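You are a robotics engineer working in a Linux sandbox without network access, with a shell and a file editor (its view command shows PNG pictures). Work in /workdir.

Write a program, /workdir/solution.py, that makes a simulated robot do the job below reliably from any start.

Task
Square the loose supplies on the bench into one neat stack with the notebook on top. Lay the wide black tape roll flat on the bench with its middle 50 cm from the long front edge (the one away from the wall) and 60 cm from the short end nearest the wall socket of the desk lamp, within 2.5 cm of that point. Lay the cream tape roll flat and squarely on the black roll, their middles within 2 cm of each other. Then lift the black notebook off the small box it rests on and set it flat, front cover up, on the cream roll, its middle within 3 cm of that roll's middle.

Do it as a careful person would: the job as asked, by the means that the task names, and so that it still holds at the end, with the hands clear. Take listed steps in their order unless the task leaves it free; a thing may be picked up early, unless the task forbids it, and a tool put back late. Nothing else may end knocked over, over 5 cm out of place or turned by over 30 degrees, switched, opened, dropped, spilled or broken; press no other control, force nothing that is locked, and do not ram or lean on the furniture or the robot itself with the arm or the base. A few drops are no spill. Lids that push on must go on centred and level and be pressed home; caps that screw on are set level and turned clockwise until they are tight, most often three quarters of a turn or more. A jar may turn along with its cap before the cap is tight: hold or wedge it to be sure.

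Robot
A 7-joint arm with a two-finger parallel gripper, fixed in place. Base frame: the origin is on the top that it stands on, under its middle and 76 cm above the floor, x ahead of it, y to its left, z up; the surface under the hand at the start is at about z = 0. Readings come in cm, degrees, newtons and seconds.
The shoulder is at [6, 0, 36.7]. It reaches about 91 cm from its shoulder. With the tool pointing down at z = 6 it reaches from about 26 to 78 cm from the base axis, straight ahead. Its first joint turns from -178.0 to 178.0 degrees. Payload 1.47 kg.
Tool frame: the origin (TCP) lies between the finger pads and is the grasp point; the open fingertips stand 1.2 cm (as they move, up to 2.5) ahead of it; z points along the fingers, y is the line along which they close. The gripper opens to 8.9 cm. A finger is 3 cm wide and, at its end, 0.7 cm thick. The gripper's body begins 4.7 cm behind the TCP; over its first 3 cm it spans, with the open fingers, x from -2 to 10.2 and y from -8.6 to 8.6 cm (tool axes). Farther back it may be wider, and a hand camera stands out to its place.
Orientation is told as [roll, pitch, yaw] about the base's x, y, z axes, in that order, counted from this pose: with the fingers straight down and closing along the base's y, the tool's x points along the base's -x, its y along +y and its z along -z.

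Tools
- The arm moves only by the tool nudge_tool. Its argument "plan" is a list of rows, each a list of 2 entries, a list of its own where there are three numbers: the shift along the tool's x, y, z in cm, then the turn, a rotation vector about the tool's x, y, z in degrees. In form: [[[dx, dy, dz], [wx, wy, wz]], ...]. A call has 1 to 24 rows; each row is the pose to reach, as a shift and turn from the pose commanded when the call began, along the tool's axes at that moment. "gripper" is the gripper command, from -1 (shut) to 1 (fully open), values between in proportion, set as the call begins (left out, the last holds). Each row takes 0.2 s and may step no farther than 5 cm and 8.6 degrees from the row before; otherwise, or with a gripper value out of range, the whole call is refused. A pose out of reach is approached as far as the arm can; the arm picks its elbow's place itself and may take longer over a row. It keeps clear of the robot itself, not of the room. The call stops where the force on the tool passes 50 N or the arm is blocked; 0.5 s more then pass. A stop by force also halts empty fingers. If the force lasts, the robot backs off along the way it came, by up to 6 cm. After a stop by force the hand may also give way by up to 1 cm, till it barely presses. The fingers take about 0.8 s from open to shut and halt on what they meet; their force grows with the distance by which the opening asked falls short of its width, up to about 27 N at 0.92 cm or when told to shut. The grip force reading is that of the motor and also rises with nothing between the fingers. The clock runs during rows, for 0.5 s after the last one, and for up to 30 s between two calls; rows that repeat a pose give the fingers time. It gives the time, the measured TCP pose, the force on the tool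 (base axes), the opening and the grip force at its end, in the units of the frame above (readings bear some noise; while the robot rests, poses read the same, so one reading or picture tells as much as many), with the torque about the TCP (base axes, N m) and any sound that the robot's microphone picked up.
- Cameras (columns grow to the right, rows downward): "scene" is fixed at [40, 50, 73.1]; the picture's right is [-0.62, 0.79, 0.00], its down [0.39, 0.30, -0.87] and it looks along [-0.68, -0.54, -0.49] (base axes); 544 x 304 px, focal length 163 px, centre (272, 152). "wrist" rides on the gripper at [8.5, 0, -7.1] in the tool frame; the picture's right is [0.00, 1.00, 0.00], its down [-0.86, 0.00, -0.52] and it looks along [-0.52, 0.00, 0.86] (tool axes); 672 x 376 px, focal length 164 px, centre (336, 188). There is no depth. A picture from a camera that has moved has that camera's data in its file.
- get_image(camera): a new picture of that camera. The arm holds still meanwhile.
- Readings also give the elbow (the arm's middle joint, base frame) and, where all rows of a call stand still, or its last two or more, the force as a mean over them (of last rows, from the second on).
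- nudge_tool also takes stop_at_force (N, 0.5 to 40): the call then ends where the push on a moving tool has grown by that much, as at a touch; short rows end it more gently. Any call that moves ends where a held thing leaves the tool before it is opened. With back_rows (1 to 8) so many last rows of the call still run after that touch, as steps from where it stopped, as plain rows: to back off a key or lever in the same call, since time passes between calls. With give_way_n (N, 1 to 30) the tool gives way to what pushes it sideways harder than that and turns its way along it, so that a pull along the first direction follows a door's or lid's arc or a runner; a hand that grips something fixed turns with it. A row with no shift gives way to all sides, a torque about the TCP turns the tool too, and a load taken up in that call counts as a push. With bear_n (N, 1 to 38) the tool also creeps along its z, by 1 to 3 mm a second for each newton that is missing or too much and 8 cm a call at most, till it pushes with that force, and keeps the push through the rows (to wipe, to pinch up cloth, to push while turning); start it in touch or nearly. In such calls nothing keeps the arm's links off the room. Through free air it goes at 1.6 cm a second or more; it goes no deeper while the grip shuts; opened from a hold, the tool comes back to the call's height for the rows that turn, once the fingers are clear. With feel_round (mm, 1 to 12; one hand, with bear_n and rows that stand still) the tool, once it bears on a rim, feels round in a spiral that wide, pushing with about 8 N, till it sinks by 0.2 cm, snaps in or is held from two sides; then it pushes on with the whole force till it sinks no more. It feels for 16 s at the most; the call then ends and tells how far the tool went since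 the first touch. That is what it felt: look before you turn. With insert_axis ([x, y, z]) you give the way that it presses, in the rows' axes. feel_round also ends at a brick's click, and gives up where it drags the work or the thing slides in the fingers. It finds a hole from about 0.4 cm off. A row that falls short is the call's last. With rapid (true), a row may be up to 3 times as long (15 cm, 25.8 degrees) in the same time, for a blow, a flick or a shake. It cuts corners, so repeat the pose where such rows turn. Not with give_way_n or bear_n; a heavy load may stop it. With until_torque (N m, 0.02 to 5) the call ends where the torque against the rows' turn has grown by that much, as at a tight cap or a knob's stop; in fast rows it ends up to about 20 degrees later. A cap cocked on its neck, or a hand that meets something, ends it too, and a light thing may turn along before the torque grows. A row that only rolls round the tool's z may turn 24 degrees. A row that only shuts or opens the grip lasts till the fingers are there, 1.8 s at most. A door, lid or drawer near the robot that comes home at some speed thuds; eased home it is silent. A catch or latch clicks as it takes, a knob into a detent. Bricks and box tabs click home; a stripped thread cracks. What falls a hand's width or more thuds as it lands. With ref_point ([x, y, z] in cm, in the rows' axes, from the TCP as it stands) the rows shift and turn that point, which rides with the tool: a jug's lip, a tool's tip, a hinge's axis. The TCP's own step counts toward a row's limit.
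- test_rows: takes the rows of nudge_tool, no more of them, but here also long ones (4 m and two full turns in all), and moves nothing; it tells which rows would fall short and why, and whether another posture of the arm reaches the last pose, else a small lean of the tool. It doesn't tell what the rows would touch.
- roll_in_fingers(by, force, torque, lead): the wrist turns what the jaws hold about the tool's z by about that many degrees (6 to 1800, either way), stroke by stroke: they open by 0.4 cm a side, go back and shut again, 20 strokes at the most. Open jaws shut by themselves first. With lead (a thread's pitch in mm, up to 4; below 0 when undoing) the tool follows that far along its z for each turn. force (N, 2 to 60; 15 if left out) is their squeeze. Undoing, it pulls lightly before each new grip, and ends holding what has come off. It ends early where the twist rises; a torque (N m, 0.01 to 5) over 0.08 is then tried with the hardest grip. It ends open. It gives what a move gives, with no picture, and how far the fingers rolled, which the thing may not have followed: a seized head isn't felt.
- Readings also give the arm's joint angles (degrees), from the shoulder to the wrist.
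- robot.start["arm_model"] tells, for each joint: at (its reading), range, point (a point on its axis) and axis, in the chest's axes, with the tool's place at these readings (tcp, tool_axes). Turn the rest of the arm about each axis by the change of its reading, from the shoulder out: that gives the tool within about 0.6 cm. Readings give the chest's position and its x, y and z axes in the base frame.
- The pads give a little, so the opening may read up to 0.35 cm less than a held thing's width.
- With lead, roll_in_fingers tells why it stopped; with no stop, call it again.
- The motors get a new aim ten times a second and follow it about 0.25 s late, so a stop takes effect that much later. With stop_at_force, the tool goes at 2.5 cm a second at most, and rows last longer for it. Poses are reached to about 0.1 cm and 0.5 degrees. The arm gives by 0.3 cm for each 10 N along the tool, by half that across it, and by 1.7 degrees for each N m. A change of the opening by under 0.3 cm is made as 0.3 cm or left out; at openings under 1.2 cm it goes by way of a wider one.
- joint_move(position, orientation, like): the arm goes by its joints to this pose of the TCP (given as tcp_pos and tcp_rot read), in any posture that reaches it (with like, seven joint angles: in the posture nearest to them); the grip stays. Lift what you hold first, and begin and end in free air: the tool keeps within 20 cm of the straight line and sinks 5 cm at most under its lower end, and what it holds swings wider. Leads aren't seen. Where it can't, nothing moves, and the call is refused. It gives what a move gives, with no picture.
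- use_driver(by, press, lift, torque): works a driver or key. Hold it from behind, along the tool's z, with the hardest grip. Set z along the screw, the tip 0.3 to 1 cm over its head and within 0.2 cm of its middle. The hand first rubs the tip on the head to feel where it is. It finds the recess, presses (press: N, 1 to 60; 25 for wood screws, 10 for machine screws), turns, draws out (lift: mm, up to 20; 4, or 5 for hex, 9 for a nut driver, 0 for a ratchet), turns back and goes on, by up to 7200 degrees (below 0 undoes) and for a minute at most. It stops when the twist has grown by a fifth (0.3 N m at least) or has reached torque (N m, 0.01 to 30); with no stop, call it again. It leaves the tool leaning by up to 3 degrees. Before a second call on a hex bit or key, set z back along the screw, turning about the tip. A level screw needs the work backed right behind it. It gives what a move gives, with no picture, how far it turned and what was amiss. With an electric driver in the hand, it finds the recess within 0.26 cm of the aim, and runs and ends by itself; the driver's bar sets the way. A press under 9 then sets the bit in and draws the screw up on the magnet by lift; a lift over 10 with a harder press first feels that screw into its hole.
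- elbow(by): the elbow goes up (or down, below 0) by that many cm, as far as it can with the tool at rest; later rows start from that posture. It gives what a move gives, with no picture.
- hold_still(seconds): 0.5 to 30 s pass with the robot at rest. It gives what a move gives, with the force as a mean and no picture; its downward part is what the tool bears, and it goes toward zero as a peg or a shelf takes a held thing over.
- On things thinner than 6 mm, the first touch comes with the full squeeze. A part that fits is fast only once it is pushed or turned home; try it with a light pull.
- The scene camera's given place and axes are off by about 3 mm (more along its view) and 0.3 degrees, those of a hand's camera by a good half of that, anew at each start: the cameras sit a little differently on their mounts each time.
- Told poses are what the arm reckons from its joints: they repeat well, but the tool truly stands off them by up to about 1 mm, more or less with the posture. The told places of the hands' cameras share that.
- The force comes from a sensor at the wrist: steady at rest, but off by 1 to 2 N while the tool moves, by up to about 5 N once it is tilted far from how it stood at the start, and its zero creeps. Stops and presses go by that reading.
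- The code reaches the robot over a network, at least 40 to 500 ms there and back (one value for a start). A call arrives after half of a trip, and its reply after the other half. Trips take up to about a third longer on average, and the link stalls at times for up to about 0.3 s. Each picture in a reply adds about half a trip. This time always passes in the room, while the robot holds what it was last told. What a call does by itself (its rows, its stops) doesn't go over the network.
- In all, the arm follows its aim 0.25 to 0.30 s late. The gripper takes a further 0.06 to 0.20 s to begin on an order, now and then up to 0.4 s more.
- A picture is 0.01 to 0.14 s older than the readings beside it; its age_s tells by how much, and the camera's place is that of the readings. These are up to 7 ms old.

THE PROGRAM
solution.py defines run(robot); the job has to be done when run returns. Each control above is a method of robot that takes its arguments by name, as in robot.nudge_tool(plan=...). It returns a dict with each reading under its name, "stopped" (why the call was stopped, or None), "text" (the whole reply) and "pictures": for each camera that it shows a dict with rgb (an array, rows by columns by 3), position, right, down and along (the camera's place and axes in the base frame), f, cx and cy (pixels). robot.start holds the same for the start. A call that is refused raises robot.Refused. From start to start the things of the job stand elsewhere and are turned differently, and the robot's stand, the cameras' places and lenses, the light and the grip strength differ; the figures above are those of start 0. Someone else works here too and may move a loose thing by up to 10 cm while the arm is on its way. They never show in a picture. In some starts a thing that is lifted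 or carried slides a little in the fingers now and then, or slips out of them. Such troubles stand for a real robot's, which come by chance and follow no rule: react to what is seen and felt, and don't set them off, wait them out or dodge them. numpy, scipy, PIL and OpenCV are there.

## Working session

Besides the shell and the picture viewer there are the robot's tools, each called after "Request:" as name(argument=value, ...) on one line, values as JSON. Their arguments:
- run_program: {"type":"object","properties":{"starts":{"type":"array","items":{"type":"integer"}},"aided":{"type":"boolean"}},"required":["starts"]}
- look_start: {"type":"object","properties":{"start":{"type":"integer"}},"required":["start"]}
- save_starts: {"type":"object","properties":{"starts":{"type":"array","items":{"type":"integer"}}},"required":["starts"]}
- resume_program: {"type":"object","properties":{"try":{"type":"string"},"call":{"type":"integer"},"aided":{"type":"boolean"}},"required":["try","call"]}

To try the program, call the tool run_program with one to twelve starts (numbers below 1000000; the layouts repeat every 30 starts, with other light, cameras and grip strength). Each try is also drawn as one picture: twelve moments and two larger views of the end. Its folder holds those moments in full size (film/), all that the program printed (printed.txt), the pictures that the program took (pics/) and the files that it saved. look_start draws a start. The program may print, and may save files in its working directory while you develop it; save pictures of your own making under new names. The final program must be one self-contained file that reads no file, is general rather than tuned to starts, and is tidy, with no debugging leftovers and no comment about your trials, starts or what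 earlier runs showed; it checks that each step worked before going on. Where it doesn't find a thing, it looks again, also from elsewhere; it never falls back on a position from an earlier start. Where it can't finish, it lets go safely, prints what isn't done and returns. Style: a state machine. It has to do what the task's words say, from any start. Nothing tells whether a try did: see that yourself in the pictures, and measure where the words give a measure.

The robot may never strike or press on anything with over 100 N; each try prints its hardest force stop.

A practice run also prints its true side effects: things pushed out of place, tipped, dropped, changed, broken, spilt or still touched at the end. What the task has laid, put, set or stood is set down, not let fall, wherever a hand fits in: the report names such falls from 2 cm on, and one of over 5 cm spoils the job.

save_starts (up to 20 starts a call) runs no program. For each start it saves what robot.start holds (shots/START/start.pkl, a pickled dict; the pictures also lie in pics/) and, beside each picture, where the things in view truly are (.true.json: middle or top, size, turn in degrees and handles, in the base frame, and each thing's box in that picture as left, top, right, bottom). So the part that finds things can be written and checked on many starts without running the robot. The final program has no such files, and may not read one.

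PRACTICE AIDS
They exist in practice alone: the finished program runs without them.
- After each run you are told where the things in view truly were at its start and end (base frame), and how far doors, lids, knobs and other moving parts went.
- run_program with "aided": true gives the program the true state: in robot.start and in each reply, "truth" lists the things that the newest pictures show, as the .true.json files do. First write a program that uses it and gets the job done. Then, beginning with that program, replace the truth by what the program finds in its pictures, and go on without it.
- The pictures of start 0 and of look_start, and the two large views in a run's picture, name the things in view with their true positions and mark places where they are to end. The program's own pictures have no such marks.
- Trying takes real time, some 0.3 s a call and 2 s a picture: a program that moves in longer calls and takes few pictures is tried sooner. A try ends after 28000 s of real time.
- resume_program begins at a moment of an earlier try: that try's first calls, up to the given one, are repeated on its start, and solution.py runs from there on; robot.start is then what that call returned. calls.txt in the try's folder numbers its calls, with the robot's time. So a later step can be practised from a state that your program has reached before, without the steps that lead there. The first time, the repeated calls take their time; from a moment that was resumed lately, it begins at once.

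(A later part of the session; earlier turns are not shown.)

View /workdir/pics/m_wrist0.png

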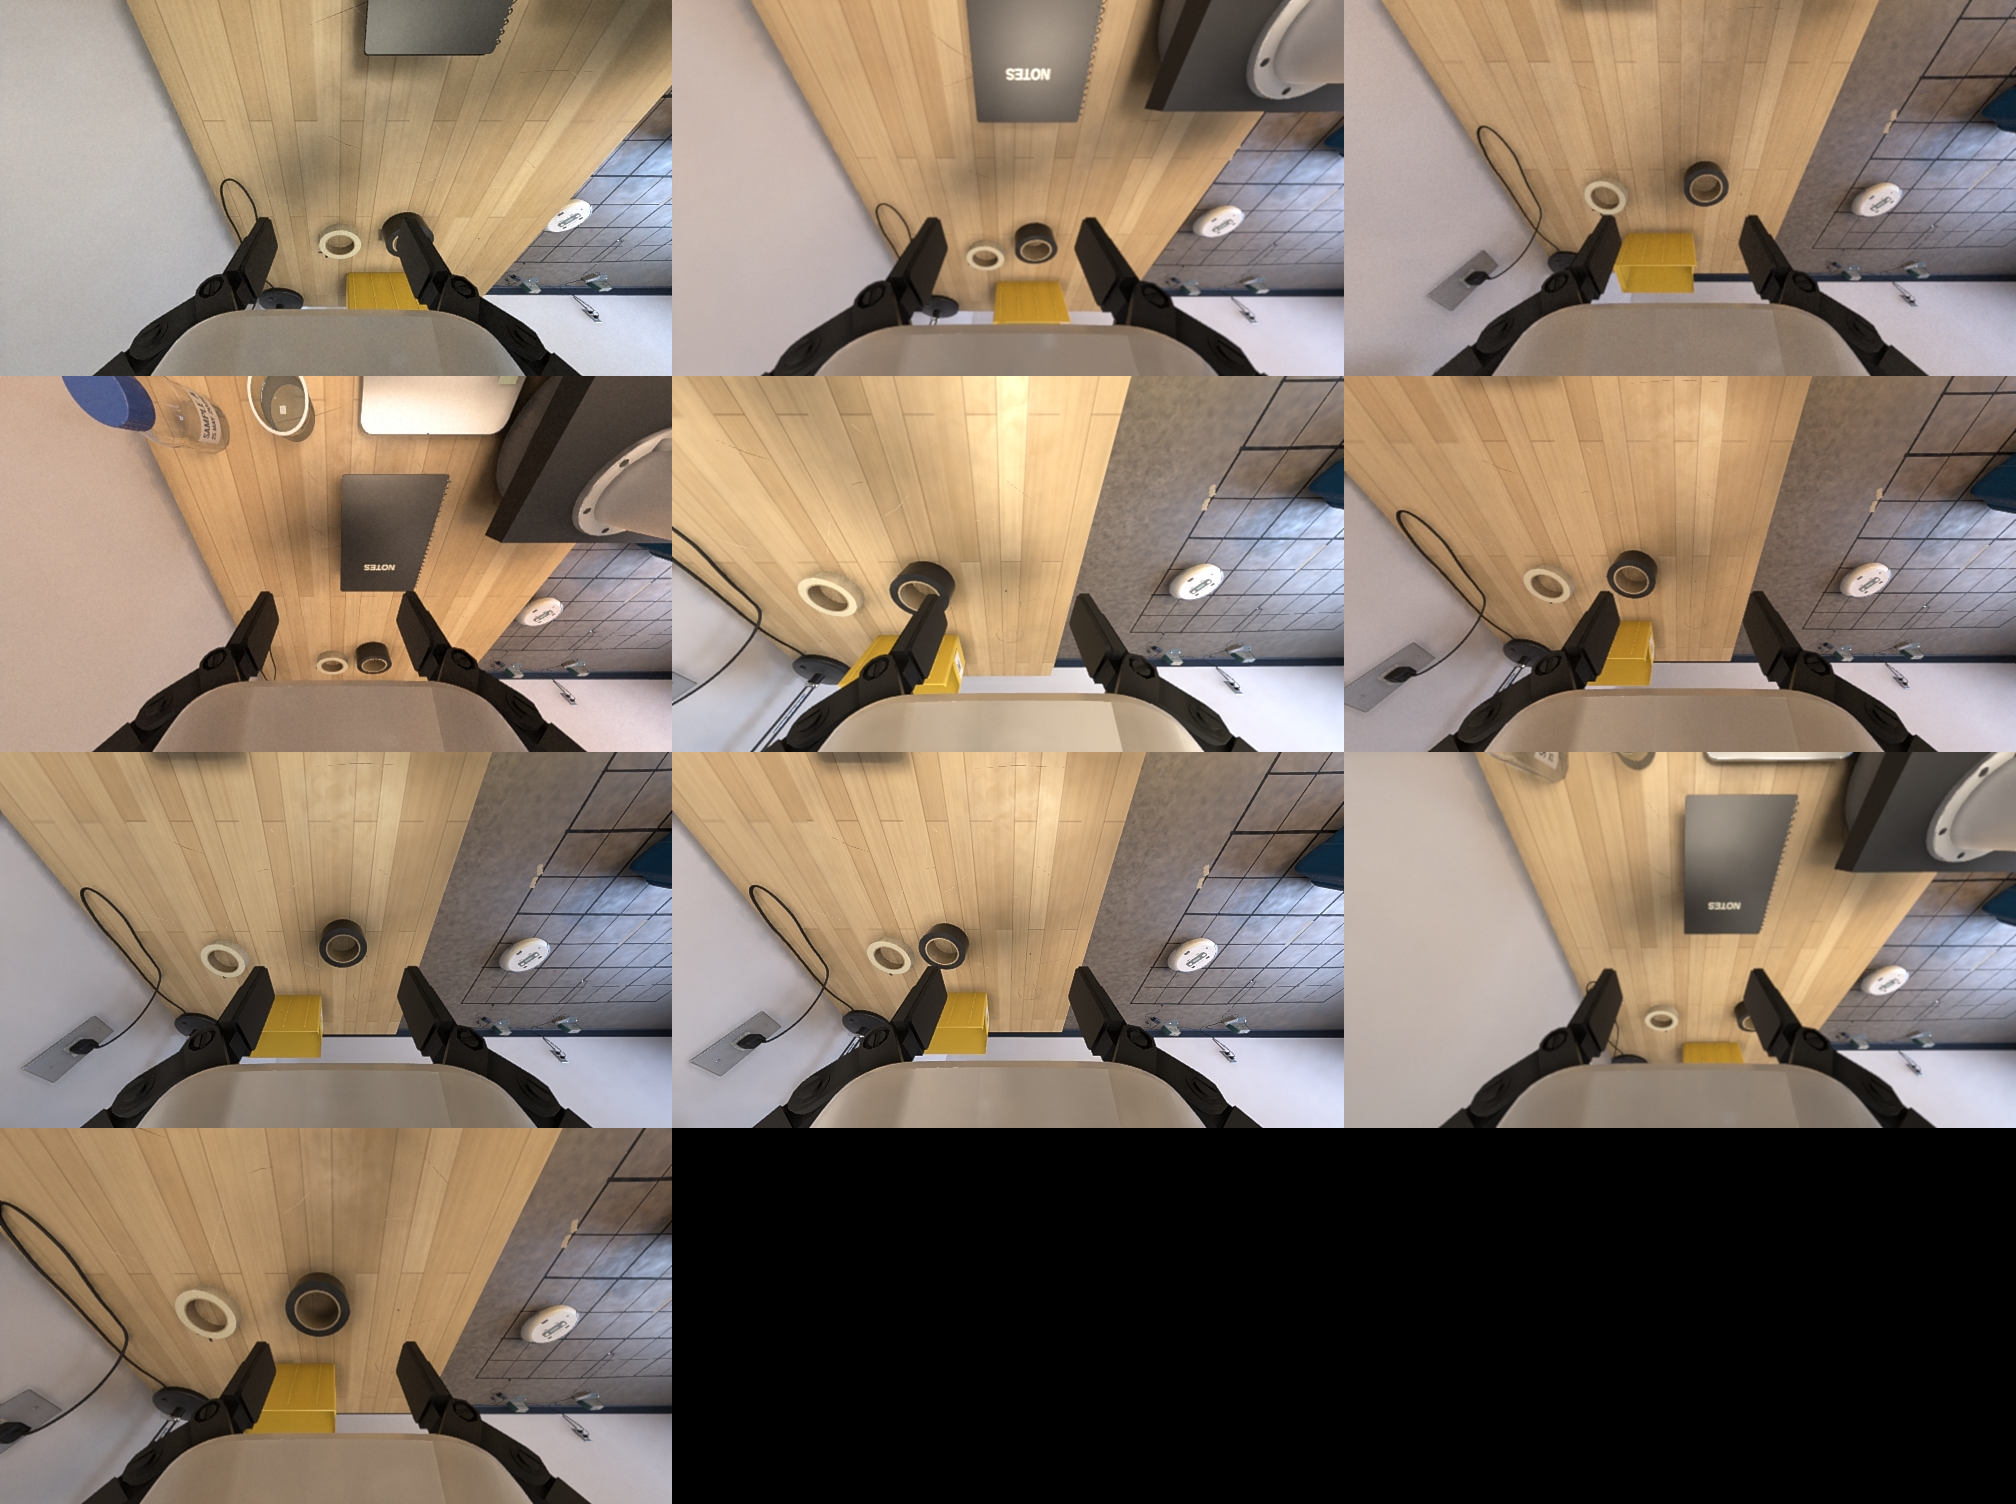

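View /workdir/pics/m_scene0.png

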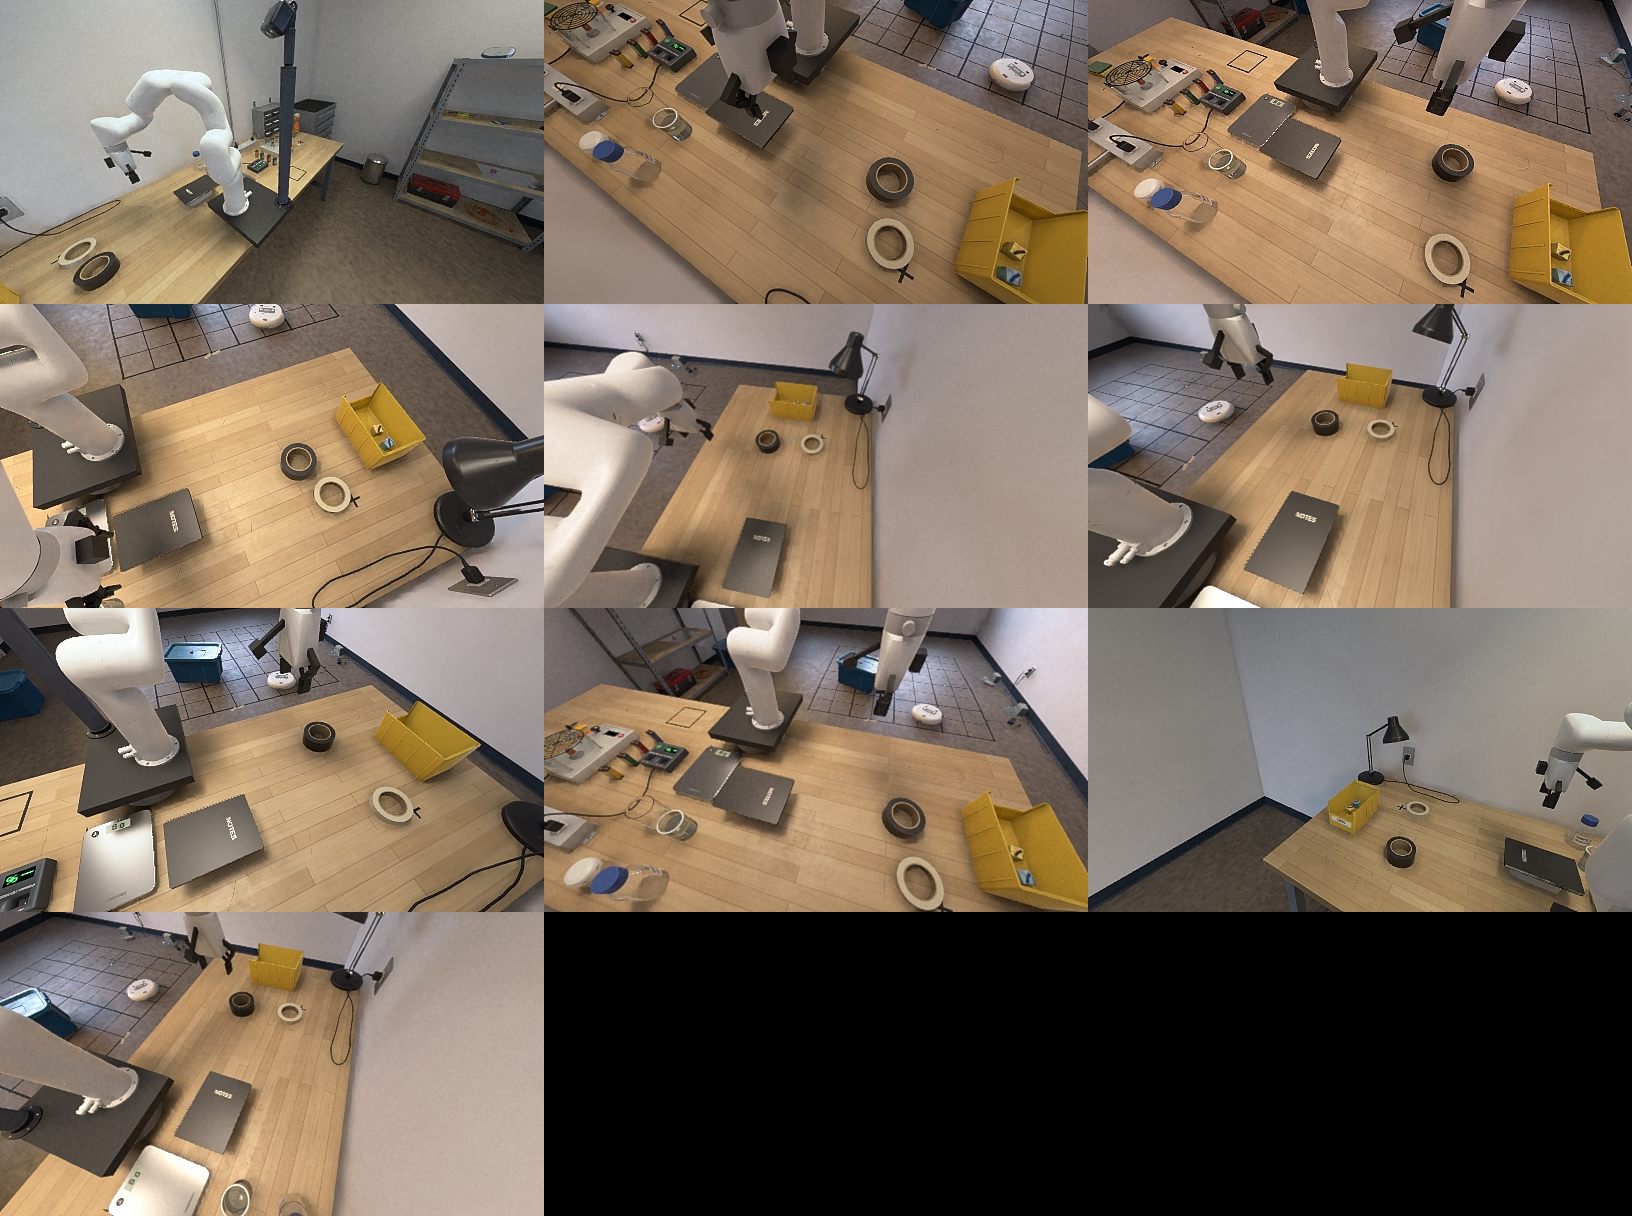

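View /workdir/pics/m_scene1.png

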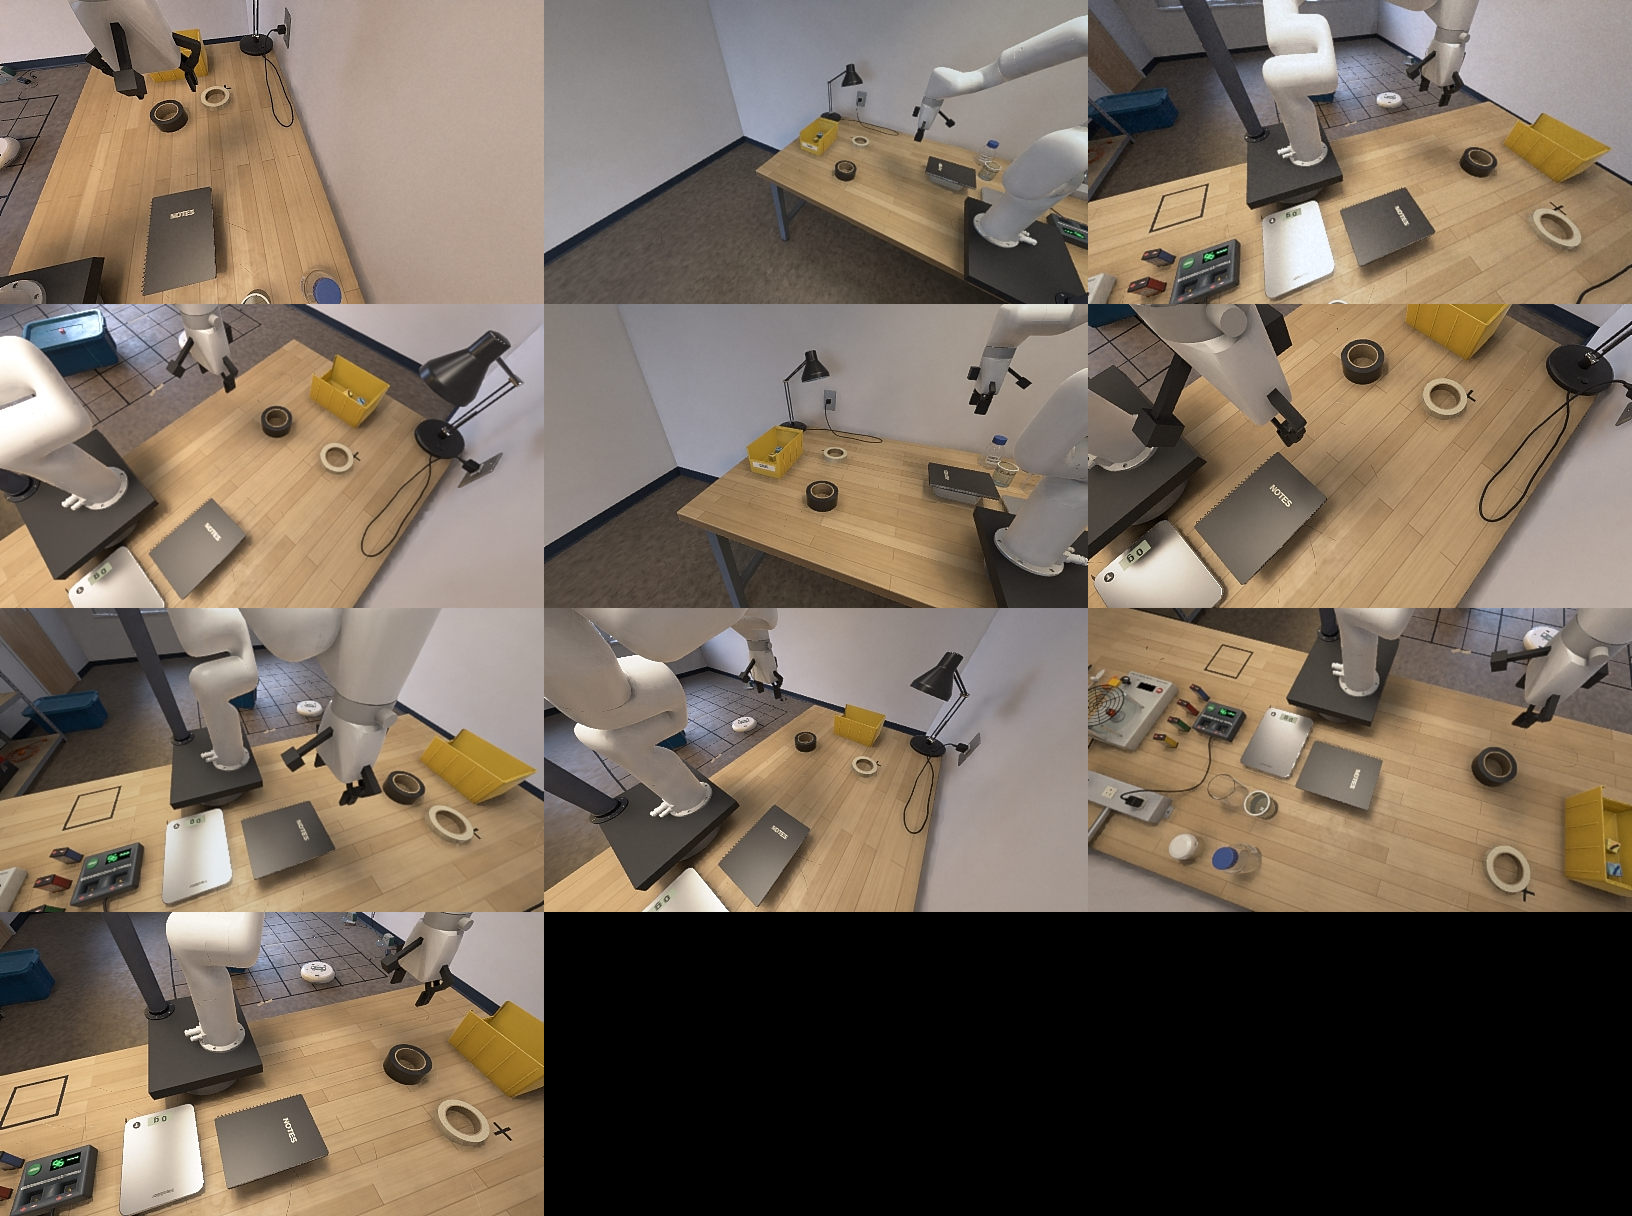

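View /workdir/pics/m_scene2.png

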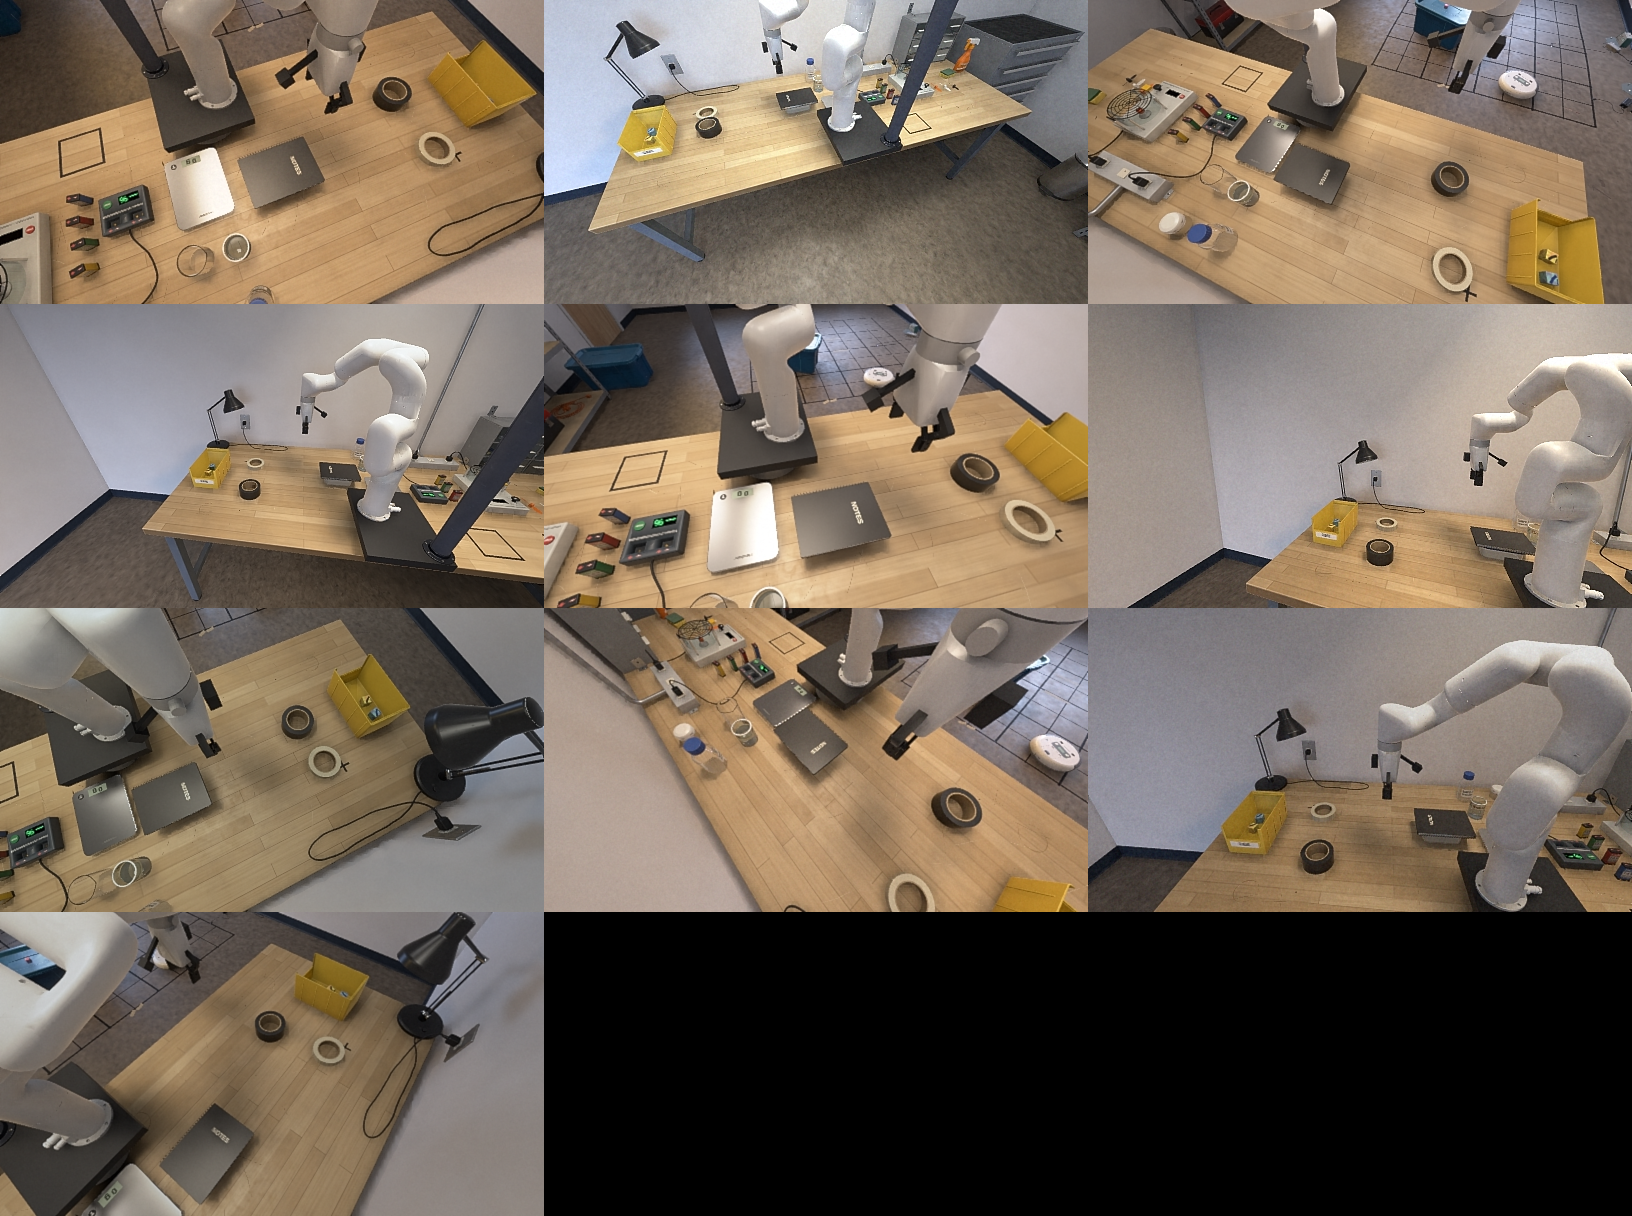

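```bash
cd /workdir; cat > dev.py <<'E'
import pickle,json,numpy as np,cv2
from PIL import Image
def load(i): return pickle.load(open(f'/workdir/shots/{i}/start.pkl','rb'))
def loadpic(path):
    p=json.load(open(path.replace('.png','.json')))
    p={k:(np.array(v) if isinstance(v,list) else v) for k,v in p.items()}
    p['rgb']=np.array(Image.open(path).convert('RGB'));return p
def proj(p,X):
    d=np.asarray(X,float)-p['position'];z=d@p['along']
    return np.stack([p['cx']+p['f']*(d@p['right'])/z,p['cy']+p['f']*(d@p['down'])/z],-1),z
def ortho(p,z,x0,x1,y0,y1,s=8,grid=10):
    xs=np.arange(x0,x1,1/s);ys=np.arange(y1,y0,-1/s)
    X,Y=np.meshgrid(xs,ys);uv,d=proj(p,np.stack([X,Y,np.full_like(X,z)],-1))
    uv[d<=0]=-10
    im=cv2.remap(p['rgb'],(uv[...,0]-.5).astype('f'),(uv[...,1]-.5).astype('f'),cv2.INTER_CUBIC)
    if grid:
        for x in range(int(np.ceil(x0/grid))*grid,int(x1),grid):
            c=int(round((x-x0)*s));im[::4,c]=(0,255,255);cv2.putText(im,str(x),(c+2,12),0,.4,(255,0,0))
        for y in range(int(np.ceil((y0+.01)/grid))*grid,int(y1),grid):
            r=int(round((y1-y)*s));im[r,::4]=(0,255,255);cv2.putText(im,str(y),(2,r-2),0,.4,(255,0,0))
    return im
E
python3 - <<'E'
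import sys;sys.path.insert(0,'/workdir')
from dev import *
a=ortho(load(20)['pictures']['scene'],10,-30,40,-45,25,7)
b=ortho(load(3)['pictures']['wrist'],10,-30,40,-45,25,7)
c=ortho(load(6)['pictures']['wrist'],0,10,150,-75,25,7)
M=np.vstack([np.hstack([a,b]),c]);Image.fromarray(M).save('/workdir/pics/o1.png')
cr=[(25,(350,110,450,210)),(28,(260,80,360,200)),(11,(350,55,450,155)),(14,(400,20,520,130))]
M=Image.new('RGB',(1600,480))
for j,(i,b) in enumerate(cr):
    im=Image.open(f'/workdir/shots/{i}/pics/000_scene.png').crop(b);im=im.resize((im.width*4,im.height*4),Image.BICUBIC);M.paste(im,(j*400,0))
M.save('/workdir/pics/o2.png')
E
```

```text
(no output)
```

View /workdir/pics/o1.png

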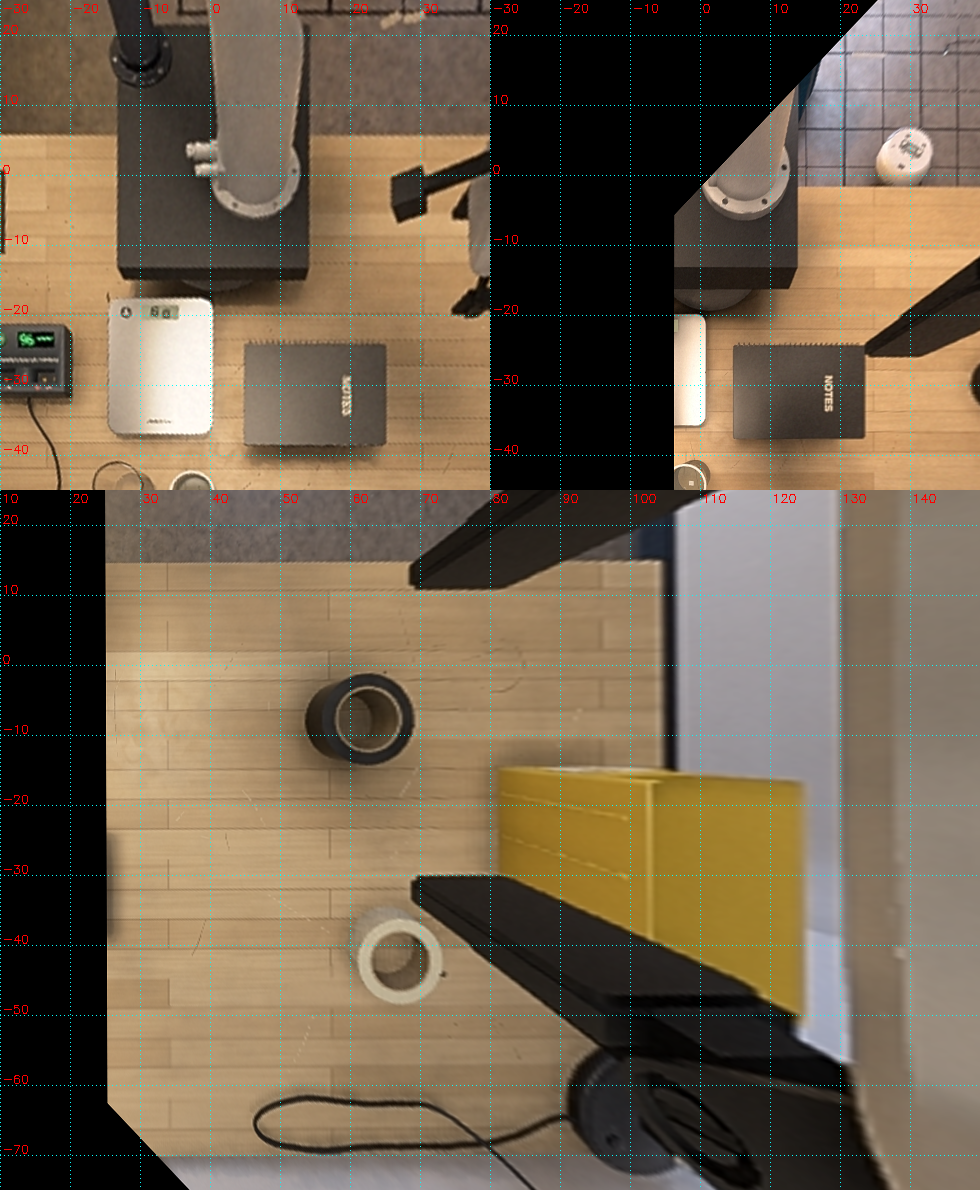

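View /workdir/pics/o2.png

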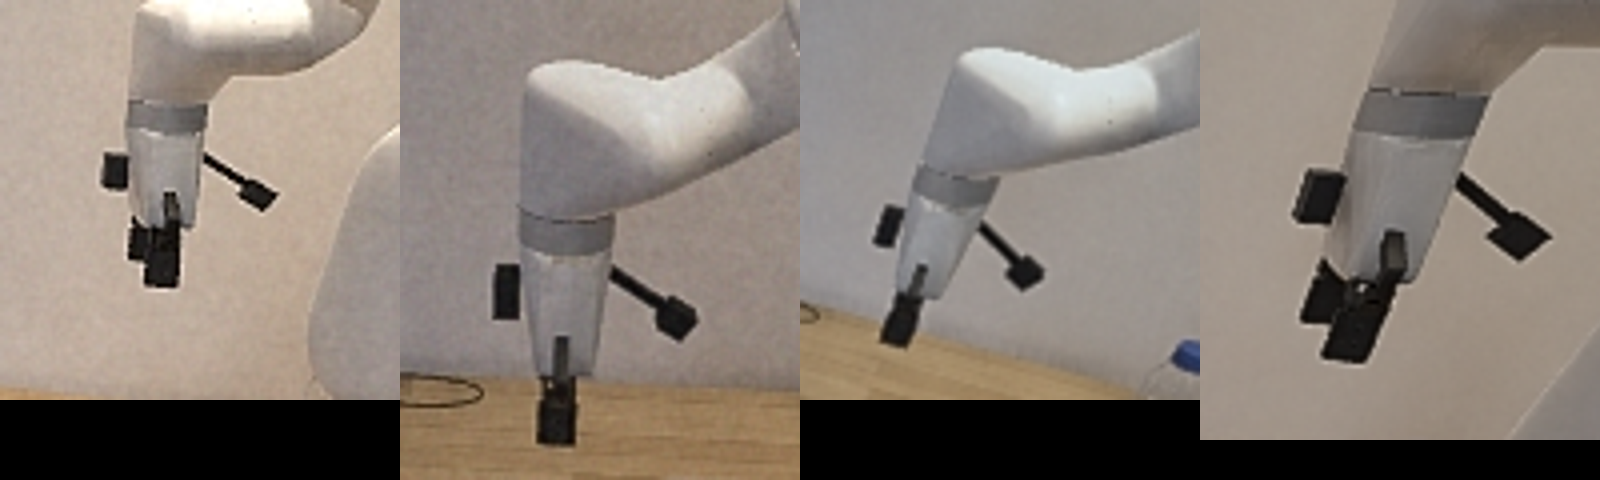

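```bash
cd /workdir; cat > kin.py <<'E'
import numpy as np,pickle
from scipy.spatial.transform import Rotation as Rot
from scipy.optimize import least_squares
DOWN=np.diag([-1.,1,-1])
def rv(a,deg):
    a=np.asarray(a,float);a=a/np.linalg.norm(a);t=np.radians(deg)
    K=np.array([[0,-a[2],a[1]],[a[2],0,-a[0]],[-a[1],a[0],0]]);return np.eye(3)+np.sin(t)*K+(1-np.cos(t))*K@K
class Arm:
    def __init__(s,st):
        m=st['arm_model'];c=np.array(st['chest position']);A=np.array(st['chest axes']).T
        s.at=np.array(m['at']);s.rng=np.array(m['range'])
        s.pt=np.array(m['point'])@A.T+c;s.ax=np.array(m['axis'])@A.T
        s.tcp=A@np.array(m['tcp'])+c;s.R=A@np.array(m['tool_axes']).T
    def fk(s,q):
        R=np.eye(3);t=np.zeros(3);P=[];A=[]
        for p,a,d in zip(s.pt,s.ax,np.asarray(q)-s.at):
            P.append(R@p+t);A.append(R@a)
            r=rv(a,d);t=t+R@(p-r@p);R=R@r
        return R@s.tcp+t,R@s.R,np.array(P),np.array(A)
    def ik(s,pos,R,q0,it=100):
        q=np.array(q0,float)
        for _ in range(it):
            p,r,P,A=s.fk(q)
            e=np.r_[pos-p,20*Rot.from_matrix(R@r.T).as_rotvec()]
            if np.linalg.norm(e)<.02: return q,True
            J=np.vstack([np.cross(A,p-P).T,20*A.T])
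            dq=np.degrees(J.T@np.linalg.solve(J@J.T+2*np.eye(6),e))
            dq*=min(1,15/abs(dq).max())
            q=np.clip(q+dq,s.rng[:,0]+3,s.rng[:,1]-3)
        return q,False
def level(phi,side=1,pitch=0):
    a=np.radians(phi);z=-np.array([np.cos(a),np.sin(a),0]);y=np.array([0,0,side*1.]);x=np.cross(y,z)
    R=np.c_[x,y,z]
    return rv(np.cross([0,0,1],z),pitch)@R
E
python3 - <<'E'
import sys;sys.path.insert(0,'/workdir')
from kin import *
from dev import load
np.set_printoptions(precision=1,suppress=True,linewidth=160)
a=Arm(load(0))
for i in (1,4,17):
    s=load(i);print(a.fk(s['joint angles'])[0],s['tcp_pos'],s['joint angles'])
rng=np.random.default_rng(0)
print(level(30,1),level(30,-1))
def sols(pos,R,n=40):
    out=[]
    for k in range(n):
        q0=[np.degrees(np.arctan2(pos[1],pos[0]-6))+rng.uniform(-40,50),rng.uniform(0,70),rng.uniform(-50,50),rng.uniform(30,120),rng.uniform(-90,90),rng.uniform(40,150),rng.uniform(-170,170)]
        q,ok=a.ik(np.array(pos,float),R,q0)
        if ok: out.append(q)
    out.sort(key=lambda q:abs(q[2]))
    return out
for x0 in (5,20):
  for phi in (0,15,30,45):
    for side in (1,-1):
        o=sols([x0+11,-30,7.4],level(phi,side),12)
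        print('grasp',x0,phi,side,len(o),o[0] if o else '',a.fk(o[0])[2][[3,5]].ravel() if o else '')
  for phi in (30,45,60,75,90,110):
        f=np.radians(phi)
        o=sols([x0+30+9*np.cos(f),-35+9*np.sin(f),7.9],level(phi,-1),12)
        print('place',x0,phi,len(o),o[0] if o else '',a.fk(o[0])[2][[3,5]].ravel() if o else '')
E
```

```text
[ 19.5 -32.9  26.9] [19.51, -32.91, 26.95] [-72.3, -17.8, 4.5, 145.0, 1.6, 52.9, 111.1]
[53.4 -0.6 22.5] [53.44, -0.58, 22.55] [-74.5, 41.8, 83.2, 121.2, -48.0, 63.0, -146.8]
[49.6  3.  29.4] [49.59, 3.07, 29.35] [-85.3, 38.7, 101.3, 124.5, -40.8, 70.0, -144.5]
[[ 0.5  0.  -0.9]
 [-0.9  0.  -0.5]
 [ 0.   1.   0. ]] [[-0.5  0.  -0.9]
 [ 0.9  0.  -0.5]
 [ 0.  -1.   0. ]]
grasp 5 0 1 7 [-45.2  62.4   5.9 101.9 -44.2 105.1  82.9] [ 26.4 -19.8  45.6  40.7 -29.1  14.9]
grasp 5 0 -1 6 [-51.4  63.4  12.5 101.3 -47.9 108.9 -94. ] [ 24.7 -21.6  45.2  40.7 -29.5  15. ]
grasp 5 15 1 9 [-28.1  58.4  -5.8 113.5 -45.9  92.2  80.7] [ 30.2 -13.5  47.6  39.5 -22.4  14.9]
grasp 5 15 -1 6 [-36.8  58.4   2.6 112.7 -51.   97.4 -95.5] [ 28.3 -16.4  47.6  39.6 -22.9  15. ]
grasp 5 30 1 8 [-29.6  55.4   0.3 123.  -59.4  91.1  88.7] [ 29.6 -13.3  49.   37.3 -17.5  15. ]
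grasp 5 30 -1 7 [-33.5  84.2   4.1  99.3 117.2 -92.   94.9] [ 31.  -16.1  34.4  37.  -17.1  -0.2]
grasp 5 45 1 8 [-22.6  53.6  -2.  132.5 -69.1  86.3  95.1] [ 30.6 -10.4  49.8  33.9 -13.   15. ]
grasp 5 45 -1 9 [-31.8  83.1   6.2 112.7 105.1 -92.  106.8] [ 31.5 -15.2  35.   31.9 -11.    0.1]
place 5 30 6 [  -9.3   83.1  -10.    57.   -44.4  113.8 -124.5] [ 35.2  -5.7  35.1  62.  -14.4  14.2]
place 5 45 6 [ -13.4   69.6    4.2   83.6  -61.2  107.3 -111.2] [34.6 -6.4 42.  56.9 -9.2 15. ]
place 5 60 6 [  -5.6   60.9   -0.8  104.1  -66.5   95.4 -104. ] [34.  -2.8 46.3 50.2 -4.9 15.3]
place 5 75 9 [ -1.2  55.2  -2.2 120.7 -77.4  89.1 -94.4] [33.  -0.8 49.1 43.2 -2.3 15.5]
place 5 90 11 [ -0.6  52.5  -1.7 134.6 -91.7  88.9 -83. ] [32.4 -0.4 50.4 35.9 -1.3 15.4]
place 5 110 9 [  -3.3   54.5   -2.3  149.1 -113.5   98.   -67.7] [32.8 -1.8 49.4 26.2 -2.4 14.9]
grasp 20 0 1 9 [-34.3  79.7   8.9  62.7 -40.9 125.4  73.7] [ 31.  -16.1  36.8  55.7 -27.9  14.7]
grasp 20 0 -1 7 [ -31.6   79.3    4.4   63.1  -37.8  123.7 -108.2] [ 31.6 -15.3  36.9  55.7 -27.6  14.6]
grasp 20 15 1 10 [-27.4  71.8   4.8  79.3 -45.7 114.3  73.2] [ 32.4 -13.2  40.8  54.3 -21.5  14.7]
grasp 20 15 -1 8 [ -26.7   71.8    3.9   79.5  -45.1  113.8 -107.2] [ 32.5 -12.9  40.9  54.2 -21.4  14.7]
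grasp 20 30 1 8 [-20.7  65.4   1.6  94.1 -52.1 104.1  74.9] [ 33.  -10.   44.1  51.4 -15.9  14.7]
grasp 20 30 -1 8 [ -28.3   66.3   10.4   93.3  -57.8  109.5 -101.9] [ 31.9 -12.9  43.7  51.6 -16.3  14.8]
grasp 20 45 1 12 [-12.9  60.3  -2.8 107.5 -59.4  94.2  78.2] [ 33.3  -6.5  46.6  47.4 -11.5  14.8]
grasp 20 45 -1 7 [ -12.9   60.3   -2.7  107.5  -59.4   94.2 -101.8] [ 33.3  -6.5  46.6  47.4 -11.5  14.8]
place 20 30 0  
place 20 45 0  
place 20 60 9 [  -3.7   80.9    0.    60.6  -68.8  106.  -125.4] [35.7 -1.9 36.1 63.  -3.6 14.1]
place 20 75 4 [ -12.3   68.4   13.2   88.9  -87.7  104.2 -112.1] [34.7 -5.  42.7 56.  -1.7 14.9]
place 20 90 11 [ -1.6  89.9  -0.   74.4  88.5 -89.5  74.3] [35.3 -0.8 31.5 52.  -1.3  0.6]
place 20 110 7 [   2.2   53.6   -6.9  128.8 -112.2   85.7  -85.9] [32.7  0.4 49.8 39.  -3.2 15.5]
```

```bash
cd /workdir; cat > base.py <<'E'
import numpy as np, time
from scipy.spatial.transform import Rotation as Rot
DOWN=np.diag([-1.,1,-1])
def rv(a,deg):
    a=np.asarray(a,float);return Rot.from_rotvec(a/np.linalg.norm(a)*deg,degrees=True).as_matrix()
def toR(rpy): return Rot.from_euler('xyz',rpy,degrees=True).as_matrix()@DOWN
def toE(R): return Rot.from_matrix(R@DOWN.T).as_euler('xyz',degrees=True).tolist()
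def down(yaw,tilt=0): return rv([0,0,1],yaw)@DOWN@rv([0,1,0],tilt)
def level(phi,pitch=0):
    a=np.radians(phi);z=-np.array([np.cos(a),np.sin(a),0]);y=np.array([0,0,-1.]);x=np.cross(y,z)
    return rv(np.cross([0,0,1],z),pitch)@np.c_[x,y,z]
class H:
    def __init__(s,robot): s.r=robot; s.last=robot.start; s.truth={}; s.take(robot.start,'start')
    def take(s,r,tag):
        if 'tcp_pos' in r: s.last=r
        for t in r.get('truth',[]) or []: s.truth[t['name']]=t
        print(tag,{k:r.get(k) for k in ('clock','tcp_pos','tcp_rot','ft_force','wrist_torque','gripper_width','grip_force','joint angles','stopped')},list(r.get('pictures',{})))
        return r
    @property
    def p(s): return np.array(s.last['tcp_pos'])
    @property
    def R(s): return toR(s.last['tcp_rot'])
    def go(s,pos=None,R=None,step=4,turn=7,hold=0,**k):
        pos=s.p if pos is None else np.array(pos,float);R=s.R if R is None else R
        d=s.R.T@(pos-s.p);w=Rot.from_matrix(s.R.T@R).as_rotvec(degrees=True)
        n=max(1,int(np.ceil(max(np.linalg.norm(d)/step,np.linalg.norm(w)/turn))))
        rows=[[(d*i/n).tolist(),(w*i/n).tolist()] for i in range(1,n+1)]
        rows+=rows[-1:]*hold
        r=s.take(s.r.nudge_tool(plan=rows[:24],**k),'go')
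        if n>24 and not r['stopped']: return s.go(pos,R,step,turn,hold,**k)
        return r
    def grip(s,g,n=4): return s.take(s.r.nudge_tool(plan=[[[0,0,0],[0,0,0]]]*n,gripper=g),'grip')
    def jm(s,pos,R,like=None):
        k={} if like is None else {'like':list(map(float,like))}
        return s.take(s.r.joint_move(position=list(map(float,pos)),orientation=toE(R),**k),'jm')
    def pic(s,c='wrist'): return s.take(s.r.get_image(camera=c),'pic')
E
cat base.py > solution.py; cat >> solution.py <<'E'
def run(robot):
    h=H(robot)
    r=h.jm([50,-22,45],down(-90,25),[-20,10,0,110,0,70,-100]);print(r['text'])
    r=h.pic();print(r['text'],list(r))
    r=h.go([50,-22,40],down(-90,0));print(r['text'],list(r))
    r=h.go([45,-25,35],down(-180,20))
    r=h.go([25,-33,30],down(-150,0))
    r=h.go([15,-35,25],down(-90,0))
    r=h.go([40,-15,25],down(-90,0),gripper=-0.2)
    r=h.jm([35,-15,20],level(45),[-12,50,0,110,-59,94,-101])
    h.pic();h.pic('scene')
    h.go([35,-15,10],level(45))
    for z in (8,7.4,6.5,5.5,4.5,3.5):
        r=h.go([35,-15,z],level(45),stop_at_force=4)
        if r['stopped']: print(r['text']);break
    h.go([35,-15,10],level(45),gripper=0.2)
    r=h.go([35,-15,4],level(45),stop_at_force=4)
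    h.go([35,-15,10],level(45),gripper=-0.6)
    r=h.go([35,-15,3],level(45),stop_at_force=4)
    h.go([35,-15,10],level(45),gripper=-0.2)
    h.go([27,-27,7.45],level(30))
    h.pic();h.pic('scene')
E
```

```text
(no output)
```

Request:
run_program(starts=[0], aided=true)

```text
start 0: the program ran to its end; ended at 43 s after 22 calls; force stops 0; side effects: none; picture: runs/004_start0/film.png
truly, at the start (base frame, cm): duct tape middle [56.2, -23.1, 2.4], turned 88.0 degrees; masking tape middle [60.0, -40.0, 1.3], turned -90.0 degrees; notebook middle [10.0, -30.0, 7.4], turned -90.0 degrees; spares box middle [10.0, -30.0, 3.0], turned 0.0 degrees; desk lamp cord middle [62.4, -64.8, 2.3]
truly, at the end (base frame, cm): duct tape middle [56.2, -23.1, 2.4], turned 88.0 degrees; lab bench top [-10.0, -27.5, 0.0], turned -90.0 degrees; masking tape middle [60.0, -40.0, 1.3], turned -90.0 degrees; notebook middle [10.0, -30.0, 7.4], turned -90.0 degrees; lid middle [10.0, -30.0, 5.9], turned 0.0 degrees; spares box middle [10.0, -30.0, 3.0], turned 0.0 degrees; bench scale middle [-14.0, -24.0, 0.9], turned -180.0 degrees
.0], [0.0, 0.0, 1.0]]
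stopped in row 1: the force on the tool changed by as much as was asked; the commanded pose now lies on the row's line, as far along as the tool got
go {'clock': 31.5, 'tcp_pos': [34.92, -15.04, 9.95], 'tcp_rot': [-90.1, 0.3, -45.1], 'ft_force': [0.9, -0.6, 1.3], 'wrist_torque': [0.13, -0.18, -0.17], 'gripper_width': 5.36, 'grip_force': 0.0, 'joint angles': [3.7, 58.2, 0.7, 104.1, -42.3, 103.8, -101.6], 'stopped': None} []
go {'clock': 33.8, 'tcp_pos': [35.05, -14.95, 7.44], 'tcp_rot': [-89.8, 0.3, -45.0], 'ft_force': [2.0, 1.3, 4.8], 'wrist_torque': [0.38, -0.46, -0.09], 'gripper_width': 5.36, 'grip_force': 0.0, 'joint angles': [3.7, 62.4, 0.7, 100.9, -42.2, 102.7, -100.9], 'stopped': "stopped in row 2: the force on the tool changed by as much as was asked; the commanded pose now lies on the row's line, as far along as the tool got"} []
go {'clock': 35.4, 'tcp_pos': [34.94, -14.99, 9.99], 'tcp_rot': [-90.3, -0.3, -44.9], 'ft_force': [1.0, -0.5, 1.2], 'wrist_torque': [0.1, -0.17, -0.17], 'gripper_width': 1.77, 'grip_force': 0.1, 'joint angles': [3.9, 58.4, 0.6, 104.0, -42.3, 103.9, -101.1], 'stopped': None} []
go {'clock': 38.3, 'tcp_pos': [34.96, -15.01, 6.03], 'tcp_rot': [-90.1, -0.3, -44.9], 'ft_force': [1.4, -0.3, 3.3], 'wrist_torque': [0.21, -0.3, -0.18], 'gripper_width': 1.72, 'grip_force': 0.0, 'joint angles': [3.9, 65.1, 0.5, 99.1, -42.1, 102.3, -99.9], 'stopped': "stopped in row 2: the force on the tool changed by as much as was asked; the commanded pose now lies on the row's line, as far along as the tool got"} []
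go {'clock': 39.9, 'tcp_pos': [35.02, -15.0, 10.02], 'tcp_rot': [-90.1, 0.2, -44.9], 'ft_force': [0.9, -0.4, 1.6], 'wrist_torque': [0.15, -0.22, -0.15], 'gripper_width': 3.51, 'grip_force': 0.0, 'joint angles': [3.8, 58.3, 0.8, 104.0, -42.4, 103.9, -101.6], 'stopped': None} []
go {'clock': 41.6, 'tcp_pos': [27.01, -27.03, 7.34], 'tcp_rot': [-89.7, 0.3, -60.2], 'ft_force': [0.7, 0.0, 1.7], 'wrist_torque': [0.1, -0.25, -0.06], 'gripper_width': 3.51, 'grip_force': 0.0, 'joint angles': [-10.7, 61.2, -7.6, 105.9, -43.9, 94.6, -104.1], 'stopped': None} []
pic {'clock': None, 'tcp_pos': None, 'tcp_rot': None, 'ft_force': None, 'wrist_torque': None, 'gripper_width': None, 'grip_force': None, 'joint angles': None, 'stopped': None} ['wrist']
pic {'clock': None, 'tcp_pos': None, 'tcp_rot': None, 'ft_force': None, 'wrist_torque': None, 'gripper_width': None, 'grip_force': None, 'joint angles': None, 'stopped': None} ['scene']
```

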